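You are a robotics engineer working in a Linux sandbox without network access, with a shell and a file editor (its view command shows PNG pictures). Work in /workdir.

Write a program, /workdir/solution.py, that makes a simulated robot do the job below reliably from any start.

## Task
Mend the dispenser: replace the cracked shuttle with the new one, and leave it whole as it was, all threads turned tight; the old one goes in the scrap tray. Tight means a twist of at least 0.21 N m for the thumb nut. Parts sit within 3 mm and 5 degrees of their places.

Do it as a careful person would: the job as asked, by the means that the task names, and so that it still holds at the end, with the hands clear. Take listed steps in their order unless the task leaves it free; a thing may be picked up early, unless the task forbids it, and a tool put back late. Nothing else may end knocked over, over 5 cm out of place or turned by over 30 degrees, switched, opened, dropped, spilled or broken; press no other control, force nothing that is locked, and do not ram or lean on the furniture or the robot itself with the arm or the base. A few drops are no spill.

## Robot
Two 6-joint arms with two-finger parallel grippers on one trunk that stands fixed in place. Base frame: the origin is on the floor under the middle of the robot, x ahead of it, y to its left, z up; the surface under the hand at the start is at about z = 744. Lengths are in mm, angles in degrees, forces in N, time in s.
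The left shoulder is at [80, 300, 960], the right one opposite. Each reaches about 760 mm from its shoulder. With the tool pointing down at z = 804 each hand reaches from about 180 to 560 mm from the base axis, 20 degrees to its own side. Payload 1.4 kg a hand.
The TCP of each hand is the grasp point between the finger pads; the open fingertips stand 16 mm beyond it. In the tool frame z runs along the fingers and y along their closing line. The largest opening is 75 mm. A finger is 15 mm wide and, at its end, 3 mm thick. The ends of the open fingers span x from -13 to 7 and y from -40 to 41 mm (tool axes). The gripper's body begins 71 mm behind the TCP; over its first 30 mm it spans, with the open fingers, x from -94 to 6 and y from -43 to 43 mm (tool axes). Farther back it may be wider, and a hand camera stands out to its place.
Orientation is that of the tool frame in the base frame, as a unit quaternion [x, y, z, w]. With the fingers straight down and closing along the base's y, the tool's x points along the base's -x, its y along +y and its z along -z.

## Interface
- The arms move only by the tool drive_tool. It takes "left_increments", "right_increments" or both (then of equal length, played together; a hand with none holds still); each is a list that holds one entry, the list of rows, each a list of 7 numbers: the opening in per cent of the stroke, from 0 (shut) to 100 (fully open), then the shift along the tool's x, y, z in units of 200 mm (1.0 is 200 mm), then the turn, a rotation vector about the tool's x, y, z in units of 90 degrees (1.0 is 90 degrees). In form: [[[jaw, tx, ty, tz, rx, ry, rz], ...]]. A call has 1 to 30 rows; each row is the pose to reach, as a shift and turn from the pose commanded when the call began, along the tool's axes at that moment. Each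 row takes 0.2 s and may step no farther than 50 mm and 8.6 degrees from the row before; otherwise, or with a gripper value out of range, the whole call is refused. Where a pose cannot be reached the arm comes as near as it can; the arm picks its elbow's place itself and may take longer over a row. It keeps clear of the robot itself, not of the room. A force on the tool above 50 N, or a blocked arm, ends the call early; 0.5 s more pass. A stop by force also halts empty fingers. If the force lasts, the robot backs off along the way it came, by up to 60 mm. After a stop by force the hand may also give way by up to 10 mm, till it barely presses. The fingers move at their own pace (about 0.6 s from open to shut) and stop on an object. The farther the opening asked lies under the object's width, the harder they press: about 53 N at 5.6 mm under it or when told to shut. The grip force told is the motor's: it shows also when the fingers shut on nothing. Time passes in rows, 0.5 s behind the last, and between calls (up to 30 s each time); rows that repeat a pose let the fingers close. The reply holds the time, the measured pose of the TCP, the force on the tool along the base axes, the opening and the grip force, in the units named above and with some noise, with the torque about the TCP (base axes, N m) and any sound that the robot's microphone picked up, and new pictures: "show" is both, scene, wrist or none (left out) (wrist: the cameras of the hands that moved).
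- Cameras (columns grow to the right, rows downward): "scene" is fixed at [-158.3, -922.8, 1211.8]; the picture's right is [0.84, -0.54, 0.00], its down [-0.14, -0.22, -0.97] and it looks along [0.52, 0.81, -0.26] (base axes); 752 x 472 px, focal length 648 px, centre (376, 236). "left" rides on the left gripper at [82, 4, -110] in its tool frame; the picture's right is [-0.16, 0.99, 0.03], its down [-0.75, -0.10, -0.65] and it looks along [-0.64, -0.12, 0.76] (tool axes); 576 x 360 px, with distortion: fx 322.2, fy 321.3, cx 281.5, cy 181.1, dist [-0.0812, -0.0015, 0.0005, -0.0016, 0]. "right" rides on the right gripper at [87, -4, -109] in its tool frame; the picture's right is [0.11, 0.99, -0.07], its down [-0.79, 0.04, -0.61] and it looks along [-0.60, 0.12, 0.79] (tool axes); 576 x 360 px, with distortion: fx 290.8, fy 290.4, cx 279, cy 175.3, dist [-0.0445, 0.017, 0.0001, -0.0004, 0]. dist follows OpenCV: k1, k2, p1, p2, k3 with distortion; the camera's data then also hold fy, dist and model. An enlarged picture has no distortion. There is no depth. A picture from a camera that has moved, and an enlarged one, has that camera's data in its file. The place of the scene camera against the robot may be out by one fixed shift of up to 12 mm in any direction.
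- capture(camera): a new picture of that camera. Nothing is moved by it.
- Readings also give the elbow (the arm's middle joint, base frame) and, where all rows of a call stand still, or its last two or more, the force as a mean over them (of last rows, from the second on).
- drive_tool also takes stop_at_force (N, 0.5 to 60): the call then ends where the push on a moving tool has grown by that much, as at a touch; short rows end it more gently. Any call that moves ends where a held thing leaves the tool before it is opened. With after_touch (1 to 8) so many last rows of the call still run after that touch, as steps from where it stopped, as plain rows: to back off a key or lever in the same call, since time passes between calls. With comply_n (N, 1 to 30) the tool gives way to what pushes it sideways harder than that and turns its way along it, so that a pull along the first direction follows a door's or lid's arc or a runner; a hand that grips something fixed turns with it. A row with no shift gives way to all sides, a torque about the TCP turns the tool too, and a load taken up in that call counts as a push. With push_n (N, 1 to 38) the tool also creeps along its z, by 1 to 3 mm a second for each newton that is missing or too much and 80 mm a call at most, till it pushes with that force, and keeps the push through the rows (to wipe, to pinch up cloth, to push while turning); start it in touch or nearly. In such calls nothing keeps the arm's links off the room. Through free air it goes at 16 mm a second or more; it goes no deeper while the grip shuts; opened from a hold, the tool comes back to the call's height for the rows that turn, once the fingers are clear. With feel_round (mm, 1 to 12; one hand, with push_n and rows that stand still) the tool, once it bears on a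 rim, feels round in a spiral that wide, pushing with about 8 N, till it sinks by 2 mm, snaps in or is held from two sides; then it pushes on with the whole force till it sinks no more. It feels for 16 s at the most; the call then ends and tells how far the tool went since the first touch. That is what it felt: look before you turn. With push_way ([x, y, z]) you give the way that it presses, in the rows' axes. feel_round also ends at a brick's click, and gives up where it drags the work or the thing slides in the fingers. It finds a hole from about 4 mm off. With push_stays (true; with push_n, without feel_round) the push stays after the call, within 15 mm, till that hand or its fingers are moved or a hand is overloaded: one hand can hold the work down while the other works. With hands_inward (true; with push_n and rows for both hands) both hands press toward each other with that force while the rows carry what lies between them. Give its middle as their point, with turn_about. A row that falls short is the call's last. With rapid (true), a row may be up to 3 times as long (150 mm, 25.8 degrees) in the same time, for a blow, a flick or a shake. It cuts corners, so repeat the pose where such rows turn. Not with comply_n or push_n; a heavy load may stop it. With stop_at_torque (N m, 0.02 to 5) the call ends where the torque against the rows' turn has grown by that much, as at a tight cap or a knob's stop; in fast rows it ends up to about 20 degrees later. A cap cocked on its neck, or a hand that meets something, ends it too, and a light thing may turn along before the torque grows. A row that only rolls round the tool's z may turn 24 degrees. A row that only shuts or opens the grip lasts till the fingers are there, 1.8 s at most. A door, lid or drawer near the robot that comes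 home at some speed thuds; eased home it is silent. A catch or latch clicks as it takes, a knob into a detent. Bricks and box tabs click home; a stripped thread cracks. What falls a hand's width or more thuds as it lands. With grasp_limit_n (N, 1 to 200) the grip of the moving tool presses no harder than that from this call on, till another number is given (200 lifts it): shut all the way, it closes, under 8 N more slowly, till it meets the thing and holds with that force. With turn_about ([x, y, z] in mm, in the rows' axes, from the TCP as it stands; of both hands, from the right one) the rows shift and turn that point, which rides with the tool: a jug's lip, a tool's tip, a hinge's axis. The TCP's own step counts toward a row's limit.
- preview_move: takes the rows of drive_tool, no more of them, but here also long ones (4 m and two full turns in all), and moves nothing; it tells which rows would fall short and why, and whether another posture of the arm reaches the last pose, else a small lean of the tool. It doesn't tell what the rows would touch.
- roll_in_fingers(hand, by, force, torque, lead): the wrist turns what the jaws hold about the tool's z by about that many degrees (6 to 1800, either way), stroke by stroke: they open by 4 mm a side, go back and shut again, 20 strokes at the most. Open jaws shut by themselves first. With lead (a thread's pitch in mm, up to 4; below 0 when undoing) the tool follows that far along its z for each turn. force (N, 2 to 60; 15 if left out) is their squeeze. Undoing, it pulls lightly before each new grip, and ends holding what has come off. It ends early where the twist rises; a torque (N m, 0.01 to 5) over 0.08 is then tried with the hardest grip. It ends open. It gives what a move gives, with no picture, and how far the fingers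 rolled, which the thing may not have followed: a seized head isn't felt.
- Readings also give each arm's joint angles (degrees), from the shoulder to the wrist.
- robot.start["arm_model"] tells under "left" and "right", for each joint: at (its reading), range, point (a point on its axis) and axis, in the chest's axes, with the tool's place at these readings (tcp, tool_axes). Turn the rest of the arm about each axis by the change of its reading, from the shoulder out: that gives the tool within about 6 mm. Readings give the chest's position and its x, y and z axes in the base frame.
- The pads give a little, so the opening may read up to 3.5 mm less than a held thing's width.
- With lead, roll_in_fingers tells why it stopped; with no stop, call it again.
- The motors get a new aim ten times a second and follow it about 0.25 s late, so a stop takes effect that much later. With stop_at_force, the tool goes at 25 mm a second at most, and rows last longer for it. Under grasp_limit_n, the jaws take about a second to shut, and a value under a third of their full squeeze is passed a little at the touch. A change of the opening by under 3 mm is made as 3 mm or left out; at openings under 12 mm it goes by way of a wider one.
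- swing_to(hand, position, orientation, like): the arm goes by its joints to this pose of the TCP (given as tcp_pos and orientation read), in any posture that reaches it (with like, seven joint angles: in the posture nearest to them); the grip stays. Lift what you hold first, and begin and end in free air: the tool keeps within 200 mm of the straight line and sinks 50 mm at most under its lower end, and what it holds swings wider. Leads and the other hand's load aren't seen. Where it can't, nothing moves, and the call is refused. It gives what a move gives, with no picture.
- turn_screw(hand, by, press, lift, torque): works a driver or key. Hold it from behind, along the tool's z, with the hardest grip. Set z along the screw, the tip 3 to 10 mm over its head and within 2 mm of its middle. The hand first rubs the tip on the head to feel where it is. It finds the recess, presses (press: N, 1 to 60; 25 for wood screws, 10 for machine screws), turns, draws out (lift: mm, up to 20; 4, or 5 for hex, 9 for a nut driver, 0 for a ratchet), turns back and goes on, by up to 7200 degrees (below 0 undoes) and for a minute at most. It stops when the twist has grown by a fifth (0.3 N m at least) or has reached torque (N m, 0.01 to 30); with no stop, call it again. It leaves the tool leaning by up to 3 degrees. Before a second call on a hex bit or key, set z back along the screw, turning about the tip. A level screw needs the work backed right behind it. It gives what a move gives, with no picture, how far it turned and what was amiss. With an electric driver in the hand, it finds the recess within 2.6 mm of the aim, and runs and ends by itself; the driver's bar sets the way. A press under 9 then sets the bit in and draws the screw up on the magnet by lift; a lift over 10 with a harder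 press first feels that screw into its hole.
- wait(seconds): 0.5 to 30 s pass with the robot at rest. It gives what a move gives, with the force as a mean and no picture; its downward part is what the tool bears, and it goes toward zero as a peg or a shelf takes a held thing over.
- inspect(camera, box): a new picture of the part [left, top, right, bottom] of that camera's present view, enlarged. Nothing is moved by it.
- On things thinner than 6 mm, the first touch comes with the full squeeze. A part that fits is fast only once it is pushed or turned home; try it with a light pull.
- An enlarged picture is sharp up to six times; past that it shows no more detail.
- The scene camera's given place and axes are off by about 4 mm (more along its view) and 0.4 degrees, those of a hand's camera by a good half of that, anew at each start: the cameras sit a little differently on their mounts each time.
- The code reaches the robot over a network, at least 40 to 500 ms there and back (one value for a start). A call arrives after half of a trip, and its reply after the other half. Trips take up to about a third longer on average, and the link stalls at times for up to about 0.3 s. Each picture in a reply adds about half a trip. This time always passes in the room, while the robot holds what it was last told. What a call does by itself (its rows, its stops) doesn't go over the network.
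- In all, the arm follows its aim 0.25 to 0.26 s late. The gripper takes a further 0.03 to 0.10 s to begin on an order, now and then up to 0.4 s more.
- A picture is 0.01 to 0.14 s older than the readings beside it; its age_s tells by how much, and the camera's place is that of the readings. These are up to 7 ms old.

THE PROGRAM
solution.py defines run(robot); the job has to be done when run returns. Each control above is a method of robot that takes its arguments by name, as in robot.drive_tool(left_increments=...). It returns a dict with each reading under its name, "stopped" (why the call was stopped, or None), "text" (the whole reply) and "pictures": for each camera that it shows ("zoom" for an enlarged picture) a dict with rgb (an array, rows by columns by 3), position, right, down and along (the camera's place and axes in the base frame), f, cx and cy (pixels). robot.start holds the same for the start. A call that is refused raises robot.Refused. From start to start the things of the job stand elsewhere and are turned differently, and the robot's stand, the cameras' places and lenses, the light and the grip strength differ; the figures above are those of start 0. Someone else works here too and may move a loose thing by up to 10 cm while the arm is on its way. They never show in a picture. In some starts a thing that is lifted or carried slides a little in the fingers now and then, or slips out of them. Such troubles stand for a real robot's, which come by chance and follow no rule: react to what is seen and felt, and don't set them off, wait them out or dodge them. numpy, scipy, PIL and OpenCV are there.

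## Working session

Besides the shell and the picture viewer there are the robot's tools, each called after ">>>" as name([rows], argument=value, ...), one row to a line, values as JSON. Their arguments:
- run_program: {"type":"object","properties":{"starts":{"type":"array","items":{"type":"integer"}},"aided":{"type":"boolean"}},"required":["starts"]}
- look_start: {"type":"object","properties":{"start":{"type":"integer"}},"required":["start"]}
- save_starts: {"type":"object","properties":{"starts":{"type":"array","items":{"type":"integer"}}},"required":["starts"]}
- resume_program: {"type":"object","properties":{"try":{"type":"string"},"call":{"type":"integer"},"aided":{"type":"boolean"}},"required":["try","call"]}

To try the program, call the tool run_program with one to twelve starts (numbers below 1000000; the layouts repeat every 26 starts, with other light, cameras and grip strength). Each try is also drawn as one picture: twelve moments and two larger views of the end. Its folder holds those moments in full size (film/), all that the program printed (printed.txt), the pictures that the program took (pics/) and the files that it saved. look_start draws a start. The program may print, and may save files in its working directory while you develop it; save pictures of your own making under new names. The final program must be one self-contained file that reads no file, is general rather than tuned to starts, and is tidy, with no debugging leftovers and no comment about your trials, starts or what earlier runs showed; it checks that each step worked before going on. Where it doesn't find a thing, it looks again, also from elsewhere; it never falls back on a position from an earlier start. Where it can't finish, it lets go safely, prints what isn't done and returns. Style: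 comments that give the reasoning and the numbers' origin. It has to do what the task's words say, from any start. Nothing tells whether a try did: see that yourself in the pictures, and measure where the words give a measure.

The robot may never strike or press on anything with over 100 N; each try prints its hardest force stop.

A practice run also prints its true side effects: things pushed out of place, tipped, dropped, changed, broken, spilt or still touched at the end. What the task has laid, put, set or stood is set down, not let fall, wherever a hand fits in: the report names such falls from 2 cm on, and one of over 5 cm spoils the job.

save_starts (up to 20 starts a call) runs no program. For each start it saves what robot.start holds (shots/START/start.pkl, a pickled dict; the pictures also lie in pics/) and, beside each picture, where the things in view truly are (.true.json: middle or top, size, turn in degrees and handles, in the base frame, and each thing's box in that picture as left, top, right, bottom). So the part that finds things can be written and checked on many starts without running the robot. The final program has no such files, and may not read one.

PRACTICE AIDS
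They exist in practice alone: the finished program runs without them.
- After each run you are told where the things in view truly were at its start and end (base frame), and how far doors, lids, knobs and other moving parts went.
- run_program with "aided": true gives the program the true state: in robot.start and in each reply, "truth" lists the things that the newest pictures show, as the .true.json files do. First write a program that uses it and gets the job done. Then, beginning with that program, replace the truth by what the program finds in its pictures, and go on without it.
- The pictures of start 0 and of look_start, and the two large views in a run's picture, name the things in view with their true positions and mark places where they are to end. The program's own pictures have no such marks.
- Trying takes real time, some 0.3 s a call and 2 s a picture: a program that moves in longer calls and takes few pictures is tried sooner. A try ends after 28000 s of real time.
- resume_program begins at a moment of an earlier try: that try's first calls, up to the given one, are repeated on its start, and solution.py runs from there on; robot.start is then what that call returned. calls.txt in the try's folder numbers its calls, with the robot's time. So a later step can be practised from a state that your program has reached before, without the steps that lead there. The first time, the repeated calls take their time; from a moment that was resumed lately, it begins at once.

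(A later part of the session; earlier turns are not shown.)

```bash
cd /workdir && cat lib/f_find.py lib/g_scene.py
```

```text
# ---------------------------------------------------------------------------
# Finding things anywhere in a picture
# ---------------------------------------------------------------------------

# Hue, how far the cameras' colour casts may shift it, and least saturation.
RED, TEAL, STRAW, BRASS = (346, 28, 0.33), (175, 35, 0.5), (50, 18, 0.25), (42, 20, 0.45)
# A map of the table within the arms' reach: rows go along x, columns along y.
CELL = 2.
MAP = np.dstack(np.mgrid[200:900:CELL, -560:560:CELL])


def patches(view, mask, level):
    """The larger patches of a mask, as rectangles on a level within reach: (middle, direction, length, width)."""
    count, labels, stats, _ = cv2.connectedComponentsWithStats(cv2.dilate(mask.astype(np.uint8), np.ones((5, 5))))
    for label in sorted(range(1, count), key=lambda n: -stats[n, cv2.CC_STAT_AREA])[:12]:
        pixels = np.argwhere((labels == label) & mask)[:, ::-1]
        if len(pixels) > 30:
            points = view.on_level(pixels[::len(pixels) // 2000 + 1], level)
            middle, sides, angle = cv2.minAreaRect(points[:, :2].astype(np.float32))
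            if (MAP[0, 0] < middle).all() and (middle < MAP[-1, -1]).all():
                yield np.array(middle), angle + 90 * (sides[0] < sides[1]), max(sides), min(sides)


def find(view, bodies, guesses, doubt, others, colour=None, reach=24):
    """The best fit from several rough guesses, and its share of matching edges.

    The first of the bodies has to be well in view, and to show the colour if one is given.
    """
    ranked = []
    for T in guesses:
        step, match = slide(view, [(b, T @ P) for b, P in bodies], others, reach)
        ranked.append((match, T, step @ T))
    best = 0., None, 0.
    for _, T, guess in sorted(ranked, key=lambda entry: -entry[0])[:7]:
        T, share = search([view], bodies, T, doubt, others, reach=8, guess=guess)
        dots = apply(T @ bodies[0][1], bodies[0][0].dots)
        dots += 0.2 * (dots.mean(0) - dots)
        shown = view.sees(view.project(dots))
        for body, P in others:
            shown &= ~body.hides(apply(inv(P), view.camera[:3, 3]), apply(inv(P), dots), 0.)
        columns, rows = np.round(view.project(dots[shown])).astype(int).T
        weight = evidence([view], [(b, T @ P) for b, P in bodies], others)
        if weight > best[0] and shown.mean() > 0.4 and (not colour or view.coloured(colour)[rows, columns].mean() > 0.3):
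            best = weight, T, share
    return best[1:]


def from_above(view, image, level):
    """An image of a view, laid out on the map as if all it shows were on one level."""
    pixels = view.project(np.dstack([MAP, np.full(MAP.shape[:2], level)]))
    return cv2.remap(image.astype(np.float32), pixels.astype(np.float32), None, cv2.INTER_LINEAR)


def on_map(chart, points):
    cells = np.clip(np.round((points[..., :2] - MAP[0, 0]) / CELL).astype(int), 0, np.array(MAP.shape[:2]) - 1)
    return chart[cells[..., 0], cells[..., 1]]


def find_tray(views, others, table):
    """The tray's rim is a thin bright rectangle of about 110 by 170 mm. Laid out on its level, all views agree on it.

    Returns its pose, its half width and half length, and how well its weakest sides match.
    """
    bright = seen = 0
    for view in views:
        shown = (view.clear > 0) & ~view.cover(others, 3) & ~view.coloured((0, 181, 0.55))
        known = cv2.erode(from_above(view, shown, table + TRAY_RIM), np.ones((5, 5)))
        grey = from_above(view, view.tone.mean(2), table + TRAY_RIM)
        bright += known * np.tanh((cv2.GaussianBlur(grey, (0, 0), 0.8) - cv2.GaussianBlur(grey, (0, 0), 1.6)) / 2)
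        seen += known
    # A hidden stretch counts as a faint line.
    field, best, side = (bright + 0.15 * (seen < 1)) / np.maximum(seen, 1), (None, None, 0.), 640
    for angle in range(0, 180, 2):
        warp = cv2.getRotationMatrix2D((MAP.shape[1] / 2, MAP.shape[0] / 2), angle, 1.)
        warp[:, 2] += (side - np.array(MAP.shape[1::-1])) / 2
        turned, pairs = cv2.warpAffine(field.astype(np.float32), warp, (side, side)), []
        for axis, run, halves in ((1, (1, 74), np.arange(23, 32)), (0, (46, 1), np.arange(36, 48))):
            # The 2 x 2 widening lets the sides lie an odd number of cells apart, too.
            lines = cv2.dilate(cv2.blur(turned, run), np.ones((2, 2)))
            pairs.append([cv2.min(np.roll(lines, half, axis), np.roll(lines, -half, axis)) for half in halves])
        long_sides, ends = (functools.reduce(cv2.max, pair) for pair in pairs)
        _, match, _, (column, row) = cv2.minMaxLoc((long_sides + ends + 2 * cv2.min(long_sides, ends)) / 4)
        if match > best[2]:
            y, x = cv2.invertAffineTransform(warp) @ [column - 0.5, row - 0.5, 1]
            halves = [least + np.argmax([p[row, column] for p in pair]) for pair, least in zip(pairs, (23, 36))]
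            best = upright(np.r_[MAP[0, 0] + CELL * np.array([x, y]), table], 90 - angle), CELL * np.array(halves), match
    return best


def fit_tray(views, T, halves, others):
    """Fit the tray's pose and its three measures. Each view may be off by a shift of its own.

    Returns the pose, the share of matching edges, and half width, half length and height.
    """
    # Unknowns: x, y, yaw, half width, half length, height, then the views' shifts.
    usual = np.r_[T[:2, 3], bearing(T[:3, 0]), 54, 84, TRAY_RIM, np.zeros(3 * len(views))]
    doubt = np.r_[10, 10, 5, 5, 8, 1.5, [1.5] * 3 * len(views)]
    x, share = np.r_[usual[:3], halves, usual[5:]], 0.
    for reach in (6, 5, 4, 3, 2, 1.5):
        terms = []
        for view, own in zip(views, np.eye(len(views))):
            P = upright(np.r_[x[:2], T[2, 3]] + own @ x[6:].reshape(-1, 3), x[2])
            points, rate, *edges = edge_terms(view, [(tray_body(*x[3:6]), P)], others, reach)
            terms.append((np.c_[rate[:, :2], np.radians(np.cross(points - P[:3, 3], rate))[:, 2],
                                rate @ P[:3, :3] * apply(inv(P), points) / x[3:6], np.kron(own, rate)], *edges))
        step, share = toward_edges(terms, reach, np.diag(doubt ** -2.), x - usual)
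        x += step
    return upright(np.r_[x[:2], T[2, 3]], x[2]), share, x[3:6]


def chart_table(views, bodies, table):
    """Two maps: how far the table goes on from each place, and how far it is to what stands behind it."""
    things = np.ones(MAP.shape[:2], np.uint8)
    for body, T in bodies:
        corners = (apply(T, body.starts)[:, 1::-1] - MAP[0, 0, ::-1]) / CELL
        cv2.fillConvexPoly(things, cv2.convexHull(corners.astype(np.int32)), 0)
    apart = CELL * cv2.distanceTransform(things, cv2.DIST_L2, 3)
    votes = np.zeros(MAP.shape[:2])
    for view in views:
        shown = (view.clear > 0) & ~view.cover(bodies, 6) & (view.rgb.min(2) < 235)
        seen = (from_above(view, shown, table) > 0.99) & (apart > 12)
        near = seen & (apart < 40)
        if near.sum() > 1000:
            # Bare table has the tint of what lies around the things, and no edge parts it from there.
            tone = from_above(view, cv2.GaussianBlur(view.tone, (0, 0), 1.5), table) + 1
            tint = tone / tone.sum(2, keepdims=True)
            alike = np.linalg.norm(tint - np.median(tint[near], 0), axis=2) < 0.015
            plain = from_above(view, np.linalg.norm(view.edges, axis=2), table) < 0.17
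            count, labels = cv2.connectedComponents((seen & alike & plain).astype(np.uint8), connectivity=4)
            joined = np.bincount(labels[near], minlength=count) > 150
            votes += seen * np.where(joined[labels] & (labels > 0), 1, -1)
    bare = (votes > 0) | (apart <= 12)
    behind = (votes < 0) & (apart > 55) & (np.cumsum(bare, 0) * CELL > 50)
    standing = cv2.morphologyEx(behind.astype(np.uint8), cv2.MORPH_OPEN, np.ones((15, 15)))
    bare = cv2.morphologyEx(bare.astype(np.uint8), cv2.MORPH_CLOSE, np.ones((11, 11)))
    bare |= binary_fill_holes(bare) & (apart < 55)  # the things' shadows
    return (CELL * cv2.distanceTransform(np.pad(bare[1:-1, 1:-1], 1), cv2.DIST_L2, 3),
            CELL * cv2.distanceTransform(1 - standing, cv2.DIST_L2, 3))
# ---------------------------------------------------------------------------
# What the robot believes, and how it keeps that true by looking
# ---------------------------------------------------------------------------

# A shape that lies on its thing finds 0.65 to 0.95 of its edges; a stray fit finds under 0.45.
MATCH = 0.52


class Scene:
    def __init__(self, robot):
        self.link = Link(robot)
        self.arms = [Arm(self.link, side) for side in ("left", "right")]
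        self.base = Thing("dispenser")
        self.hopper = Thing("hopper", self.base, np.eye(4))
        self.top = Thing("top plate", self.hopper, np.eye(4))
        self.nuts = [Thing("thumb nut", self.base, colour=BRASS) for _ in range(2)]
        self.old = Thing("cracked shuttle", self.base, colour=STRAW)
        self.new = Thing("new shuttle", colour=TEAL)
        self.tray = Thing("scrap tray")
        self.things = [self.base, self.hopper, self.top, *self.nuts, self.old, self.new, self.tray]
        self.table = 744.  # the robot's data give this to a centimetre; calibrate() measures it
        self.size = self.place = self.table_room = self.back_room = None
        self.resize(1.)

    def resize(self, size):
        self.size, parts = size, Parts(size)
        self.base.body, self.hopper.body, self.top.body = parts.base, parts.guide, parts.top
        self.hopper.width = PLATE_WIDTH * size
        for nut, x in zip(self.nuts, (-ROD_X, ROD_X)):
            nut.body, nut.width, nut.local = parts.nut, NUT_WIDTH * size, shift(x * size, 0, NUT_SEAT * size)
        for shuttle in (self.old, self.new):
            shuttle.body, shuttle.width = parts.shuttle, SHUTTLE_WIDTH * size
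        self.old.local = shift(z=CHANNEL_FLOOR * size)

    def at(self, x=0., y=0., z=0.):
        """The frame of a landmark on the dispenser."""
        return self.base.where() @ shift(x * self.size, y * self.size, z * self.size)

    def other(self, arm):
        return self.arms[arm is self.arms[0]]

    def placed(self, *besides):
        return [t.placed() for t in self.things if t.known() and t not in besides]

    def room(self, arm, *besides, alone=False):
        other = self.other(arm)
        return Room(arm, None if alone else other.balls(other.angles(), other.width()),
                    [t for t in self.things if t.known() and t not in besides], self.table)

    # ---- going about ----

    def go(self, arm, goal, opening=None):
        """Travel through free air."""
        arm.leave()
        if norm((goal - arm.where())[:3, 3]) > 120:
            arm.residue, arm.trim = np.zeros(6), np.zeros(6)
        arm.opening = arm.opening if opening is None else opening
        arm.play(self.room(arm).path(goal, max(arm.opening, arm.width())))
        if norm((goal - arm.where())[:3, 3]) > 25:
            arm.relax()
            raise Trouble(f"something holds the {arm.side} arm up")

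    def stand_by(self, arm):
        """Fold the arm, out of the other one's way and with the fingers over anything on the table."""
        heading = math.copysign(25, arm.linkage.root[1])
        spot = arm.linkage.root + 210 * about(2, heading)[:, 0]
        goal = hand_at((*spot[:2], self.table + 270), heading, 10)
        if norm((goal - arm.where())[:3, 3]) > 30:
            self.go(arm, goal)

    def face(self, arm, point, turn, tilt, distance):
        """Look between the open fingertips at a place, from as nearly that side and distance as the arm can."""
        room, azimuth, eye = self.room(arm), bearing(point - arm.linkage.root), arm.mount[:3, 3]
        for part, farther, flatter in itertools.product((1, 0.75, 0.5, 0.25), (0, 50, 120), (0, 10, 20, 30)):
            R = hand_axes(azimuth + part * turn, tilt + flatter)
            goal = pose(R, point - R @ (eye + (TIP - eye) * (distance + farther) / norm(TIP - eye)))
            if arm.slack(goal) > 6 and room.clearances(arm.angles_for(goal), STROKE).min() > 28:
                self.go(arm, goal, STROKE)
                return True
        return False

    # ---- looking ----

    def picture(self, arm, *enlarged):
        view, other = arm.picture(*enlarged), self.other(arm)
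        keep_view(view)  #DBG
        points, radii = other.balls(other.angles(), other.width())
        for pixel, radius, depth in zip(view.project(points), radii, apply(inv(view.camera), points)[:, 2]):
            if depth > 2 * radius:
                cv2.circle(view.clear, pixel.astype(int).tolist(), int((radius + 3) * view.focal[0] / depth), 0, -1)
        return view

    def overviews(self, arms):
        """Pictures of the table from high up, one place after another. The fingers hide another part in each."""
        for (x, y, heading), opening in zip([(300, 230, -25), (300, 230, 5), (370, 130, -45), (330, 130, -5),
                                             (260, 330, -10), (300, 230, 35)], itertools.cycle((STROKE, 15))):
            for arm in arms:
                side = np.sign(arm.linkage.root[1])
                goals = [hand_at((x, side * y, self.table + 275), side * heading, tilt) for tilt in (5, 12, 20, 30)]
                self.go(arm, max(goals, key=lambda goal: min(arm.slack(goal), 3)), opening)
                yield arm, self.picture(arm)

    def spot_dispenser(self, view):
        frame = self.base.local
        self.base.local = np.eye(4)
        bodies = [t.placed() for t in self.things if t.known() and isinstance(t.carrier, Thing) or t is self.base]
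        self.base.local = frame
        guesses = [upright((*middle, self.table), direction + turn)
                   for middle, direction, length, width in patches(view, view.coloured(RED), self.table + NUT_SEAT)
                   if 60 < length < 200 and 20 < width < 110 for turn in range(0, 360, 15)]
        if frame is not None:
            # The camera may be rolled by some degrees, and nearer or farther than it is read.
            middle = apply(frame, 80 * UP)
            ray = middle - view.camera[:3, 3]
            guesses += [nudged(frame, np.r_[farther * ray, roll * ray / norm(ray)], middle)
                        for farther in (-0.05, 0, 0.05) for roll in (-6, -3, 0, 3, 6)]
        return find(view, bodies, guesses, (20, 20, 20, 4, 4, 10), [], reach=50)

    def spot(self, view, thing):
        """Where a view shows a loose nut or shuttle, and how well."""
        mask = view.coloured(thing.colour)
        if thing in self.nuts:
            mask &= ~view.cover([t.placed() for t in (*self.nuts, self.old) if t is not thing and t.known()], 2)
            levels = self.table + self.size * np.array([0, 9.8, GUIDE_SEAT, 74.6, NUT_SEAT])  # all it can lie on
            guesses = [shift(*middle, z) for z in levels for middle, _, length, _ in patches(view, mask, z + 12)
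                       if 15 < length < 60 and on_map(self.table_room, middle) > 0
                       and (z == self.table or norm(middle - self.base.where()[:2, 3]) < 100)]
            doubt = (8, 8, 2, 1, 1, 0.01)
        else:
            if thing is self.old:
                mask &= ~view.cover([t.placed() for t in (self.base, *self.nuts) if t.known()], 2)
            # A patch that a finger cuts short may be either end of the shuttle.
            guesses = [upright((*middle, self.table), direction + turn) @ shift(y=y)
                       for middle, direction, length, width in patches(view, mask, self.table + 15)
                       if 60 < length < 240 and 15 < width < 110 for turn in (-90, 90) for y in (0, -20, 20)]
            doubt = (15, 15, 4, 1.5, 1.5, 10)
        if thing.known() and thing.carrier is None:
            guesses.append(thing.where())
        return find(view, [(thing.body, np.eye(4))], guesses, doubt, self.placed(thing), thing.colour)

    def spot_tray(self, views):
        """A side may have been taken for the floor's edge beside it, so each is also tried farther in and out."""
        others = self.placed(self.tray)
        T, halves, match = find_tray(views, others, self.table)
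        if match < 0.3:
            return None, 0., None
        best = fit_tray(views, T, halves, others)
        for axis, side, step in itertools.product(np.eye(2), (-1, 1), (-7, 7)):
            other = fit_tray(views, best[0] @ shift(*side * step * axis), best[2][:2] + step * axis, others)
            best = max(best, other, key=lambda found: found[1])
        log('tray', match, halves, best[1], best[2], best[0][:3, 3], bearing(best[0][:3, 0]))  #DBG
        return best

    def right_way_round(self, views, shuttle, T):
        """A shuttle's knob and stop look much alike, so all views vote on which end is which.

        The right way leads by 30 to 60 points in a good view; what was believed before counts for 20.
        """
        others = self.placed(shuttle)

        def votes(P):
            total = 20 * (shuttle.known() and shuttle.where()[:3, 1] @ P[:3, 1] > 0.9)
            for view in views:
                seen = search([view], [(shuttle.body, np.eye(4))], P, (5, 5, 3, 1, 1, 2), others, reach=8)[0]
                total += evidence([view], [(shuttle.body, seen)], others)
            log('votes', total)  #DBG
            return total

        return max(T, T @ upright((0, 6.5 * self.size, 0), 180), key=votes)

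    def note(self, thing, views):
        """Take a loose thing's place from the views. Returns whether they show it well enough."""
        if thing is self.tray:
            T, share, measures = self.spot_tray(views)
        else:
            T, share = max((self.spot(view, thing) for view in views), key=lambda found: found[1])
        log('note', thing.name, share, T if T is None else (T[:3, 3], bearing(T[:3, 0])))  #DBG
        if share < MATCH + 0.08:
            thing.last_seen = T if share > MATCH - 0.1 else thing.last_seen
            return False
        if thing is self.tray:
            thing.body = tray_body(*measures)
        elif thing not in self.nuts:
            T = self.right_way_round(views, thing, T)
        thing.put(upright(T[:3, 3], bearing(T[:3, 0])))
        return True

    def seek(self, thing):
        """Look for a thing: where it was last, then all over the table, then with the scene camera."""
        arms = [arm for arm in self.arms if not any(t.carrier is arm for t in self.things)]

        def from_close_by():
            if thing.known():
                thing.lose()
            if thing.last_seen is None:
                return False
            point, thing.last_seen = thing.last_seen[:3, 3] * [1, 1, 0.5] + self.table / 2 * UP, None
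            for arm in sorted(arms, key=lambda a: norm(point - a.linkage.root)):
                self.stand_by(self.other(arm))
                views = [self.picture(arm) for turn in (-55, 0, 55) if self.face(arm, point, turn, 0, 340)]
                if views and self.note(thing, views):
                    return True
            return False

        def scene_view():
            yield None, View(self.link.call("capture", camera="scene")["pictures"]["scene"])

        if not from_close_by():
            for _, view in itertools.chain(self.overviews(arms), scene_view()):
                self.note(thing, [view])
                if from_close_by():
                    return
            raise Trouble(f"the {thing.name} is nowhere to be seen")

    def look(self, arm, *enlarged):
        """Take a picture, and an enlarged one if asked, and correct the hand's pose by the dispenser in them."""
        views = [self.picture(arm)] + ([self.picture(arm, *enlarged)] if enlarged else [])
        fixed = [self.base] + [self.hopper, self.top] * (self.hopper.carrier is self.base)
        place, tool = self.base.where(), arm.where()
        bodies, others = [(t.body, inv(place) @ t.where()) for t in fixed], self.placed(*fixed)
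        T, share = search(views[:1], bodies, place, (5, 5, 5, 1, 1, 2), others, tool[:3, 3])
        if share < MATCH + 0.08:
            T, share = max((T, share), self.spot_dispenser(views[0]), key=lambda found: found[1])
        if share < MATCH:
            overlay('lost', views[0], [(b, T @ P) for b, P in bodies]); log('look lost', share)  #DBG
            raise Trouble("the dispenser isn't seen where it was")
        if enlarged:
            T = fit(views, bodies, T, (1, 1, 1, 0.5, 0.5, 0.5), others, tool[:3, 3], (5, 3, 2))[0]
        # Small differences are the arm's; larger ones mean that the dispenser has moved.
        arm.residue = np.zeros(6)
        seen = arm.where() @ inv(tool) @ T
        now = upright((*apply(seen, 100 * UP)[:2], place[2, 3]), bearing(seen[:3, 0]))
        moved = np.linalg.norm(offset(place, now).reshape(2, 3), axis=1)
        if (moved > [5, 2]).any() and self.other(arm).way_out is None:
            self.base.put(now)
        arm.correct(self.base.where() @ inv(T) @ tool)
        for view in views:
            view.camera = arm.where() @ arm.mount
        log('look', arm.side, share, 'res', arm.residue, 'moved', moved)  #DBG
        if (np.linalg.norm(offset(place, T).reshape(2, 3), axis=1) > [20, 10]).any():
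            raise Trouble("the dispenser has moved")
        return views

    def refine(self, views, thing, doubt, pivot=None, least=MATCH - 0.1):
        """Fit a thing near where it is believed to be, going by the last view first. Returns whether it is there.

        A thing that may have swung about a pivot is tried at several angles about its most doubtful axis.
        """
        scale, place, found = views[-1].focal[0] / views[0].focal[0], thing.where(), []
        swing = np.r_[0, 0, 0, max(doubt[3:]) * place[:3, np.argmax(doubt[3:])]]
        for part in (0,) if pivot is None else (0, 0.8, -0.8, 1.6, -1.6):
            T, share = search(views[::-1], [(thing.body, np.eye(4))], place, doubt, self.placed(thing), pivot,
                              int(3 * min(doubt[:2]) * scale) + 1, math.sqrt(scale), nudged(place, part * swing, pivot))
            found.append((evidence(views, [(thing.body, T)], self.placed(thing)) * (1 - 0.06 * abs(part)), share, T))
        _, share, T = max(found, key=lambda entry: entry[0])
        log('refine', thing.name, share, offset(np.eye(4), inv(place) @ T))  #DBG
        overlay(thing.name[:3], views[-1], [(thing.body, T)], self.placed(thing))  #DBG
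        if share > least:
            thing.put(T, thing.carrier)
        return share > least

    # ---- the first look round ----

    def calibrate(self, sightings):
        """Fit the joints' offsets and the dispenser's place and size to sightings of it.

        A sighting is (arm, read angles, the dispenser's pose before the camera if it were of size 1).
        The offsets are a few degrees, the size within some percent, the table within a centimetre.
        """
        def misses(x):
            middle = shift(z=100)
            place, rows = upright(x[12:15], x[15]) @ middle, [x[:12] / 2.5, [(x[14] - 744) / 10, (x[16] - 1) / 0.05]]
            for arm, q, T in sightings:
                first = 6 * self.arms.index(arm)
                seen = arm.linkage.tool(q + x[first:first + 6]) @ arm.mount @ pose(T[:3, :3], x[16] * T[:3, 3])
                rows.append(offset(place, seen @ middle) / [1, 1, 1, 0.25, 0.25, 0.25] * 300 / norm(T[:3, 3]))
            return np.concatenate(rows)

        place = self.base.where()
        result = least_squares(misses, np.r_[np.zeros(12), place[:3, 3], bearing(place[:3, 0]), 1], x_scale="jac")
        for arm, offsets in zip(self.arms, result.x[:12].reshape(2, 6)):
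            arm.offsets = offsets
        self.base.put(upright(result.x[12:15], result.x[15]))
        self.table = result.x[14]
        self.resize(result.x[16])
        log('calib', result.x[:16], round(result.x[16] * 1000), 'worst', np.abs(result.fun).max())  #DBG
        return np.abs(result.fun).max()

    def survey(self):
        """Find the dispenser, measure it and the arms against each other, and find the other things."""
        for arm in self.arms:
            arm.relax()
            T = arm.where()
            if T[2, 3] < self.table + 240:
                arm.move(pose(T[:3, :3] @ about(1, -12), (*T[:2, 3], self.table + 250)), 30)
        self.base.local = self.new.local = self.tray.local = None
        overviews = ((arm, arm.angles(), arm.width(), view) for arm, view in self.overviews(self.arms))
        shots = list(itertools.islice(overviews, 4))
        for arm in self.arms:
            first = View(self.link.start["pictures"][arm.side]), self.link.start[arm.side + "_gripper_width"]
            arm.learn_mount([first] + [(view, width) for a, _, width, view in shots if a is arm])
        sightings = []

        def sight(arm, q, view):
            view.camera = arm.pose_at(q) @ arm.mount
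            T, share = self.spot_dispenser(view)
            log('sight', arm.side, share)  #DBG
            if share > MATCH + 0.08:
                self.base.put(T)
                T = inv(view.camera) @ T
                sightings.append((arm, q, pose(T[:3, :3], T[:3, 3] / self.size)))
                if self.calibrate(sightings) > 8:
                    raise Trouble("the pictures disagree on where the dispenser stands")

        for arm, q, _, view in shots:
            sight(arm, q, view)
        while not sightings:
            shots.append(next(overviews, None))
            if shots[-1] is None:
                raise Trouble("the dispenser is nowhere to be seen")
            sight(*shots[-1][:2], shots[-1][3])
        for arm in self.arms[::-1]:
            self.stand_by(self.other(arm))
            for turn, tilt, distance in ((0, 5, 400), (-50, 15, 300), (0, 35, 300), (50, 15, 300), (0, 5, 270)):
                if self.face(arm, self.at(z=95)[:3, 3], turn, tilt, distance):
                    shots.append((arm, arm.angles(), arm.width(), self.picture(arm)))
                    sight(arm, arm.angles(), shots[-1][3])
            if sum(a is arm for a, _, _ in sightings) < 3:
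                raise Trouble(f"the {arm.side} camera doesn't show the dispenser well enough")
        views = [view for *_, view in shots]
        for arm, q, _, view in shots:
            view.camera = arm.pose_at(q) @ arm.mount
        self.kept = (sightings, [(a, q, w, View.__new__(View)) for a, q, w, v in shots]); [k[3].__dict__.update({a: b for a, b in v.__dict__.items() if a not in ('tone', 'edges')}) for k, v in zip(self.kept[1], views)]  #DBG
        if not self.note(self.new, views):
            self.seek(self.new)
        self.note(self.tray, views)
        self.seek(self.tray)
        self.place = self.base.where()
        self.table_room, self.back_room = chart_table(views, self.placed(), self.table)
```

```bash
cd /workdir && cat lib/h_handling.py lib/i_nuts.py
```

```text
# ---------------------------------------------------------------------------
# Taking things, and setting them down
# ---------------------------------------------------------------------------

# Things travel this far over the table: clear of the tray's rim, and not far to fall if they slip.
HOVER = 44 * UP
# The doubt in the pose of a shuttle that can only have slid along its channel.
IN_CHANNEL = (0.5, 4, 0.3, 0.3, 0.01, 0.3)


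def nut_grasp(heading, tilt):
    """The pads' middle on the nut's axis, their tips 3 mm over what it sits on."""
    return hand_at(about(2, heading) @ [-3.5, 0, 3], heading, tilt)


def shuttle_grasps(size):
    """Ways to carry a shuttle, each with its merit: by its sides, best at its middle, or by the faces of its knob."""
    return ([(1.5 - abs(y) / 50, hand_at((0, y - 5 * way, 5), 90 * way, tilt))
             for y, tilt, way in itertools.product((0, -25, 25), (12, 26, 37, 47), (1, -1))]
            + [(0.6, hand_at((-5 * way, KNOB * size, 18 * size), 90 - 90 * way, tilt))
               for tilt, way in itertools.product((12, 26, 42, 52), (1, -1))])


class Handling(Scene):
    def see(self, arm, thing):
        """Look at a thing that lies under the open hand, and bring its place up to date."""
        if thing is self.hopper:
            self.look(arm)
            return
        if thing.carrier is None:
            views = [self.picture(arm)]
            doubt = (8, 8, 4, 1, 1, 0.01 if thing in self.nuts else 6)
        else:
            views = self.look(arm)
            doubt = (5, 5, 0.2, 0.5, 0.5, 0.01) if thing in self.nuts else IN_CHANNEL
        # From the hover a loose thing is sought afresh, which also tells a shuttle's two ends apart.
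        if thing.carrier is None and arm.way_out is None and self.note(thing, views):
            return
        if not self.refine(views, thing, doubt) and not self.note(thing, views):
            thing.lose()
            raise Trouble(f"the {thing.name} isn't where it was")

    def take(self, arm, thing, grasp, spare, way_out=HOVER):
        """Grip a thing. grasp is the tool's pose in its frame; the fingers open by `spare` more than its width."""
        planned, lengthwise = thing.where(), self.lengthwise(thing, grasp)
        if thing in (self.old, self.new):
            thing.width = self.size * (KNOB_WIDTH if lengthwise else SHUTTLE_WIDTH)

        def goal():
            self.see(arm, thing)
            T = thing.where()
            T = pose(planned[:3, :3], T[:3, 3]) if thing in self.nuts else T
            if (np.linalg.norm(offset(planned, T).reshape(2, 3), axis=1) > [18, 12]).any():
                if thing.carrier is None:
                    thing.lose()
                raise Trouble(f"the {thing.name} lies otherwise than it seemed")
            return T @ grasp

        self.go(arm, shift(*way_out) @ planned @ grasp, min(thing.width + spare, STROKE))
        T = goal()
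        arm.move(shift(*0.8 * way_out) @ T)
        arm.way_out = way_out
        arm.settle(shift(z=3) @ T, 2.5)
        arm.glide(goal(), tremor=0.7)
        local = inv(arm.where()) @ thing.where()
        arm.grip(0)
        if not arm.holds(thing.width):
            raise Trouble(f"the fingers shut to {arm.width():.0f} mm, which isn't the {thing.name}")
        # The pads centre what they hold and square it up.
        up = local[:3, 2] * [1, 0, 1] / math.hypot(local[0, 2], local[2, 2])
        across = np.array([0, math.copysign(1, local[1, int(lengthwise)]), 0])
        axes = [np.cross(across, up), across, up] if lengthwise else [across, np.cross(up, across), up]
        thing.carrier, thing.local = arm, pose(np.transpose(axes), (local[0, 3], inv(grasp)[1, 3], local[2, 3]))

    def lengthwise(self, thing, grasp):
        """Whether the fingers close along a thing's y. A nut counts as held along its x."""
        return thing not in self.nuts and abs(grasp[1, 1]) > 0.7

    def feel_load(self, thing):
        if not thing.carrier.holds(thing.width):
            raise Trouble(f"the {thing.name} has slipped out of the fingers")

    def see_load(self, views, thing):
        """Find how a thing lies in the fingers. Between flat pads it can only slide and pitch."""
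        self.feel_load(thing)
        doubt = (1, 3, 3, 6, 0.7, 0.01 if thing in self.nuts else 0.7)
        if self.lengthwise(thing, thing.local):
            doubt = (3, 1, 3, 3, 6, 0.7)
        return self.refine(views, thing, doubt, apply(thing.carrier.where(), PADS))

    def set_down(self, thing, spot, spare, way_out=HOVER):
        """Lower a held thing from over a spot until it rests there, and let go."""
        arm = thing.carrier
        goal = spot @ inv(thing.local)
        self.feel_load(thing)
        if thing not in self.nuts:
            arm.settle(shift(*0.8 * way_out) @ goal, 2.5)
        arm.way_out = way_out
        arm.move(shift(z=10) @ goal, 12)
        if arm.glide(shift(z=-4) @ goal, 5, tremor=0.5)[2] < -14:
            raise Trouble(f"the {thing.name} meets something on its way down")
        self.feel_load(thing)
        T = thing.where()
        arm.release(thing.width + spare)
        thing.put(upright((*T[:2, 3], apply(spot, thing.body.starts)[:, 2].min()), bearing(T[:3, 0])))
        arm.leave()

    def ease(self, room, T):
        """The merit of coming down round a shuttle; less if the hand gets near what stands at the back."""
        opening = SHUTTLE_WIDTH * self.size + 26
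        merit = room.merit([T, shift(*HOVER) @ T], opening)
        if merit > 0.3:
            points, radii = room.arm.balls(room.arm.angles_for(T), opening)
            merit = min(merit, max(0.3, (on_map(self.back_room, points) - radii).min() / 30))
        return merit

    def free_spots(self, thing):
        """Poses in which a thing could lie on bare table, each with its merit."""
        room, dice = self.room(self.arms[0], thing), np.random.default_rng(0)
        for cell in dice.permutation(MAP[(self.table_room > 40) & (MAP[..., 0] < 650) & (abs(MAP[..., 1]) < 400)]):
            spot = upright((*cell, self.table), dice.uniform(0, 360))
            dots = apply(spot, thing.body.dots)
            merit = min(on_map(self.table_room, dots).min() / 35, room.gaps(dots).min() / 30)
            if merit > 0.6:
                yield merit, spot

    def lay_aside(self, thing):
        """Lay a held thing on the table. How it lies there has to be seen afresh."""
        arm, grasp = thing.carrier, inv(thing.local)
        self.stand_by(self.other(arm))
        room = self.room(arm, thing)
        options = [(min(merit, self.ease(room, spot @ grasp), 1) - norm((spot - thing.where())[:3, 3]) / 2000, spot)
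                   for merit, spot in itertools.islice(self.free_spots(thing), 600)]
        merit, spot = max(options, key=lambda option: option[0], default=(0, None))
        if merit <= 0:
            raise Trouble(f"there is no place to lay the {thing.name}")
        self.go(arm, shift(*HOVER) @ spot @ grasp)
        self.set_down(thing, spot, 26)
        thing.lose()

    def plan(self, thing, holds, use):
        """The best hold to begin with, and where to lay the thing for another hold (None if it will do).

        Holds are (merit, arm, grasp); use(arm, grasp) is their merit for what comes next. Merits are
        multiplied like chances, and each laying down costs a fifth.
        """
        def chances(merits):
            return np.sqrt(np.clip(merits, 0, 1.2) / 1.2)

        rooms = {arm: self.room(arm, thing, alone=True) for arm in self.arms}
        if thing.carrier in self.arms:
            first, holds = np.r_[1, np.zeros(len(holds))], [(1.5, thing.carrier, inv(thing.local))] + holds
        else:
            first = chances([min(merit, self.ease(rooms[arm], thing.where() @ grasp)) for merit, arm, grasp in holds])
        worth, spots = chances([use(arm, grasp) for _, arm, grasp in holds]), [None] * len(holds)
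        if (first * worth).max() <= 0.7 * worth.max():
            free = list(itertools.islice(self.free_spots(thing), 300))
            table = chances([[min(free_merit, merit, self.ease(rooms[arm], spot @ grasp)) for merit, arm, grasp in holds]
                             for free_merit, spot in free]).reshape(-1, len(holds))
            for _, (row, (_, spot)) in itertools.product(range(3), zip(table, free)):
                through = row * (row * worth).max() * (0.8 - norm((spot - thing.where())[:3, 3]) / 4000)
                for better in np.flatnonzero(through > worth):
                    worth[better], spots[better] = through[better], spot
        best = np.argmax(first * worth)
        if first[best] * worth[best] < 0.1:
            raise Trouble(f"no arm can take the {thing.name} as it is needed")
        log('PLAN', (first * worth).max(), holds[best][1].side, 'tilt', 180 - lean(holds[best][2]), holds[best][2][:3, 3], None if spots[best] is None else (spots[best][:3, 3], bearing(spots[best][:3, 0])))  #DBG
        return *holds[best][1:], spots[best]

    def bring(self, thing, grasps, use):
        """Get a shuttle into a hand so that it can be used, and return that arm."""
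        holds = [(merit, arm, grasp) for arm in self.arms for merit, grasp in grasps + shuttle_grasps(self.size)]
        for _ in range(6):
            if not thing.known():
                self.seek(thing)
            arm, grasp, spot = self.plan(thing, holds, use)
            self.stand_by(self.other(arm))
            if thing.carrier is not arm:
                self.take(arm, thing, grasp, 26)
                arm.leave()
                self.see_load([self.picture(arm)], thing)
            if spot is None:
                return arm
            self.go(arm, shift(*HOVER) @ spot @ inv(thing.local))
            self.set_down(thing, spot, 26)
        raise Trouble(f"the {thing.name} doesn't come to lie as it is needed")
# ---------------------------------------------------------------------------
# The thumb nuts
# ---------------------------------------------------------------------------

PITCH = 1.  # of a 6 mm thread
# Twists (N m) for stops, which go by what lies beyond the joints' friction. A free nut stays under SNUG.
# TIGHT is half as much again as the task asks, and about what the pads can hold on the nut's rim.
SNUG, ASKED, TIGHT = 0.1, 0.21, 0.33
# A single reading of the twist includes the joints' friction, up to 0.2 N m on a free nut.
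STIFF = 0.35
# A nut that is off waits on the top plate, midway between its rod and the knob: this part of the way to the rod.
BERTH = 0.56


class NutHand:
    """A hand at a nut on its rod. It is tilted, since the arm can't point straight down this far out and
    this high, and so it turns the nut by swinging round it, stroke by stroke."""

    def __init__(self, scene, nut, rod):
        self.scene, self.nut, self.rod = scene, nut, rod
        seat, options = scene.at(rod, 0, NUT_SEAT)[:3, 3], []
        for arm, tilt in itertools.product(scene.arms, (25, 33, 41)):
            room = scene.room(arm, *scene.things, alone=True)
            headings = bearing(seat - arm.linkage.root) + np.arange(-80, 81, 5)
            free = [room.merit([shift(*seat + z * UP) @ nut_grasp(h, tilt) for z in (0, 20)], 42) > 0.5 for h in headings]
            for good, run in itertools.groupby(zip(free, headings), key=lambda entry: entry[0]):
                run = [heading for _, heading in run]
                options.append((good * (run[-1] - run[0]) - 1.5 * tilt, arm, tilt, run[0], run[-1]))
        _, self.arm, self.tilt, self.low, self.high = max(options, key=lambda option: option[0])
        if max(option[0] for option in options) < -20:
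            raise Trouble("neither arm can turn the nut where it is")
        self.middle, self.opening = (self.low + self.high) / 2, nut.width + 17
        self.press = 4.
        log('NUTHAND', self.arm.side, self.tilt, self.low, self.high)  #DBG
        if nut.carrier is not scene.other(self.arm):
            scene.stand_by(scene.other(self.arm))

    @property
    def rise(self):
        """How far the nut stands over its seat."""
        return self.nut.local[2, 3] - NUT_SEAT * self.scene.size

    @rise.setter
    def rise(self, height):
        self.nut.put(self.scene.at(self.rod, 0, NUT_SEAT) @ shift(z=height), self.scene.base)

    def heading(self):
        return self.middle + wrap(bearing(self.arm.where()[:3, 1]) - 90 - self.middle)

    def at(self, heading, higher=0.):
        return shift(*self.nut.where()[:3, 3] + higher * UP) @ nut_grasp(heading, self.tilt)

    def arc(self, start, end, pace, press=0.):
        count = max(1, math.ceil(abs(end - start) / pace))
        return [self.arm.pressing(self.at(h), -press * UP) for h in np.linspace(start, end, count + 1)[1:]]

    def measure(self, closely=False):
        """See where the hand is, and how high the nut stands."""
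        views = self.scene.look(self.arm, *[apply(self.nut.where(), 5 * UP), 70] * closely)
        if not self.scene.refine(views, self.nut, (0.2, 0.2, 3, 0.5, 0.5, 0.01)):
            raise Trouble("the thumb nut isn't seen on its rod")
        self.rise = self.rise
        log('RISE', self.rise)  #DBG

    def approach(self, heading):
        self.scene.go(self.arm, self.at(heading, 30), self.opening)
        self.measure()
        self.arm.move(self.at(heading, 24))
        self.arm.way_out = 30 * UP
        self.arm.settle(self.at(heading, 1), 2.5)

    def stroke(self, start, end, press=0., pace=20.):
        """Open, swing to the start, shut and turn the nut to the end."""
        now = self.heading()
        back, turn = self.arc(now, start, 20), self.arc(start, end, pace, press)
        loosen = self.arc(now, now, 1) * 2 if self.arm.opening == 0 else []
        openings = [0, self.opening][:len(loosen)] + [self.opening] * (len(back) + 1) + [0] * (len(turn) + 1)
        self.arm.play(loosen + back + back[-1:] * 2 + turn, openings)
        if not self.arm.holds(self.nut.width):
            raise Trouble("the fingers have missed the thumb nut")
        self.rise += PITCH * (end - start) / 360
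        log('  twist', self.twist())  #DBG

    def twist(self):
        return self.arm.twist(self.nut.where()[:3, 3])

    def let_go(self):
        self.arm.release(self.opening)
        self.arm.leave()

    def stood_firm(self, before):
        """Whether the dispenser has kept its pose. It stands free, so if not, it is pressed down harder from now on."""
        self.measure()
        turned = abs(offset(before, self.scene.base.where())[5]) > 3
        self.press += 8 * turned
        if self.press > 20:
            raise Trouble("the dispenser turns along with the thumb nut")
        return not turned

    def break_loose(self):
        """The first turn is short, in case the dispenser turns along."""
        while True:
            before = self.scene.base.where()
            self.stroke(self.middle - 8, self.middle, self.press, 2)
            self.arm.play(self.arc(self.heading(), self.heading(), 1))
            if self.stood_firm(before):
                return

    def unscrew(self):
        """Ends with the nut in the hand, over its rod."""
        self.approach(self.middle - 8)
        self.break_loose()
        aside = self.handy(self.scene.at(BERTH * self.rod, 0, NUT_SEAT)[:3, 3])
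        turned = measured = 0.
        while turned < 12 * 360:
            self.stroke(self.low, self.high)
            turned += self.high - self.low
            if turned - measured > 600:
                self.measure()
                measured = turned
            # Five to seven turns of thread hold it.
            if (self.rise > 4.4 or turned > 6 * 360) and self.lift_off(aside, turned > 7.5 * 360):
                return
        raise Trouble("the thumb nut doesn't come off")

    def lift_off(self, heading, surely):
        """Try the nut with a light pull: on its thread it gives under 2 mm. A harder one would walk the dispenser."""
        def pull(higher, force):
            self.arm.play([self.arm.pressing(self.at(heading, higher), force * UP)] * 2)
            log('PULL', self.rise, self.arm.where()[2, 3] - height)  #DBG
            return self.arm.where()[2, 3] - height

        self.stroke(heading, heading)
        grasp, height = inv(self.arm.where()) @ self.nut.where(), self.arm.where()[2, 3]
        if (pull(4, 3) < 2.8 and not surely) or pull(14, 0.5) < 6:
            return False
        self.nut.put(upright((self.arm.where() @ grasp)[:3, 3], self.heading() - 90), self.arm)
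        return True

    def handy(self, point):
        """The heading from which the fingers have most room around a nut at this point."""
        room, headings = self.scene.room(self.arm, self.nut), np.arange(self.low + 5, self.high - 4, 5)
        merits = [room.merit([shift(*point + z * UP) @ nut_grasp(h, self.tilt) for z in (8, 30)], self.nut.width + 12)
                  - abs(h - self.middle) / 500 for h in headings]
        return headings[np.argmax(merits)]

    def carry(self, x):
        """Bring the held nut over a place on the top plate. It passes close over the rod, so a slip is no great fall.

        Returns the hand's heading.
        """
        scene, arm = self.scene, self.arm
        heading = np.clip(self.heading(), self.low + 5, self.high - 5)
        here, there = self.nut.where()[:3, 3], scene.at(x, 0, ROD_TOP)[:3, 3] + 4 * UP
        goal = self.upright_at(there, heading) @ inv(self.nut.local)
        if norm(there - here) > 60:
            scene.go(arm, shift(z=15) @ goal)
        elif here[2] < there[2] - 1:
            arm.settle(shift(*(here - there)[:2]) @ goal, 2)
        arm.way_out = 20 * UP
        arm.settle(goal, 2)
        return heading

    def park(self):
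        scene = self.scene
        scene.see_load(scene.look(self.arm), self.nut)
        heading = self.carry(BERTH * self.rod)
        scene.set_down(self.nut, self.upright_at(scene.at(BERTH * self.rod, 0, NUT_SEAT)[:3, 3], heading), 11, 28 * UP)
        self.nut.put(self.nut.where(), scene.top)
        scene.see(self.arm, self.nut)

    def upright_at(self, point, heading):
        """The held nut's pose when it stands at a point, with the hand at a heading."""
        return upright(point, heading + math.copysign(90, self.nut.local[1, 0]))

    def fetch(self):
        scene, nut = self.scene, self.nut
        if not nut.known():
            scene.seek(nut)
            scene.stand_by(scene.other(self.arm))
        room, point = scene.room(self.arm, nut), nut.where()[:3, 3]
        if point[2] > scene.at(z=NUT_SEAT - 10)[2, 3]:
            grasp = nut_grasp(self.handy(point), self.tilt)
        else:
            grasp = max((nut_grasp(heading, tilt) for tilt in (25, 12, 37, 47) for heading in range(0, 360, 10)),
                        key=lambda g: room.merit([shift(*point + z * UP) @ g for z in (4, 30)], nut.width + 13))
        scene.take(self.arm, nut, inv(nut.where()) @ shift(*point) @ grasp, 13, 28 * UP)

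    def set_on_rod(self):
        """The nut drops 6 mm onto the rod if it comes down within a millimetre of it; else it stays on top."""
        scene, arm = self.scene, self.arm
        heading = self.carry(self.rod)

        def over(height, aside=0 * UP):
            top = scene.at(self.rod, 0, ROD_TOP)[:3, 3]
            return self.upright_at(top + aside + height * UP, heading) @ inv(self.nut.local)

        for attempt in range(12):
            # The first tries go to the place seen, the later ones round it in a widening spiral.
            aside = 0.6 * math.sqrt(max(attempt - 1, 0)) * about(2, 137 * attempt)[:, 0]
            if attempt % 3 == 0:
                if not scene.see_load(scene.look(arm, scene.at(self.rod, 0, ROD_TOP + 3)[:3, 3], 65), self.nut):
                    raise Trouble("the thumb nut lies askew in the fingers")
            arm.settle(over(3, aside), 1.)
            miss = arm.glide(over(-4, aside), 2.5, -UP, tremor=0.6)
            scene.feel_load(self.nut)
            log('PECK', attempt, miss)  #DBG
            if miss[2] > -1.5:
                self.rise = (ROD_TOP - NUT_SEAT) * scene.size - 6
                arm.way_out = 30 * UP
                return
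            arm.move(over(6))
        raise Trouble("the thumb nut doesn't go onto its rod")

    def screw(self, way):
        """Screw the nut down by so many mm. Returns whether it ran freely."""
        angle = 360 * way / PITCH
        count = math.ceil(angle / (self.high - self.low))
        for _ in range(count):
            self.stroke(self.middle + angle / count / 2, self.middle - angle / count / 2, 1.5)
            if self.twist() > STIFF:
                return False
        return True

    def run_down(self):
        """Screw the nut down to just over the plate. Alone it can't be tightened: it would only tip the plate.

        Its height is seen to 0.7 mm, so it is left that far up.
        """
        for _ in range(6):
            if self.rise < 2.6:
                self.screw(self.rise - 0.7)
                return
            if not self.screw(min(self.rise - 1.6, 2)):
                self.stroke(self.low, self.high)  # it has begun crooked
            self.measure(bool(self.rise < 2.6))
        raise Trouble(f"the thumb nut stays {self.rise:.1f} mm over the plate")

    def wring(self, twist, angle, pace):
        """Turn the nut on until the twist is reached. Returns how far it went; infinity if the angle wasn't enough."""
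        start = min(self.high, self.middle + angle / 2)
        self.approach(start)
        before = self.scene.base.where()
        self.stroke(start, start, self.press)
        turn, start = self.arc(start, 2 * self.middle - start, pace, self.press), self.heading()
        stopped = self.arm.play(turn, stop_at_torque=twist)
        turned = start - self.heading() if stopped else math.inf
        log('WRING', stopped, start - self.heading(), twist)  #DBG
        self.let_go()
        if not stopped and twist > SNUG:
            self.stood_firm(before)
        return turned

    def slacken(self, angle):
        self.approach(self.middle - angle / 2)
        self.stroke(self.middle - angle / 2, self.middle + angle / 2, self.press, 3)
        log('WRING', True, -angle, 0.1)  #DBG
        self.let_go()
```

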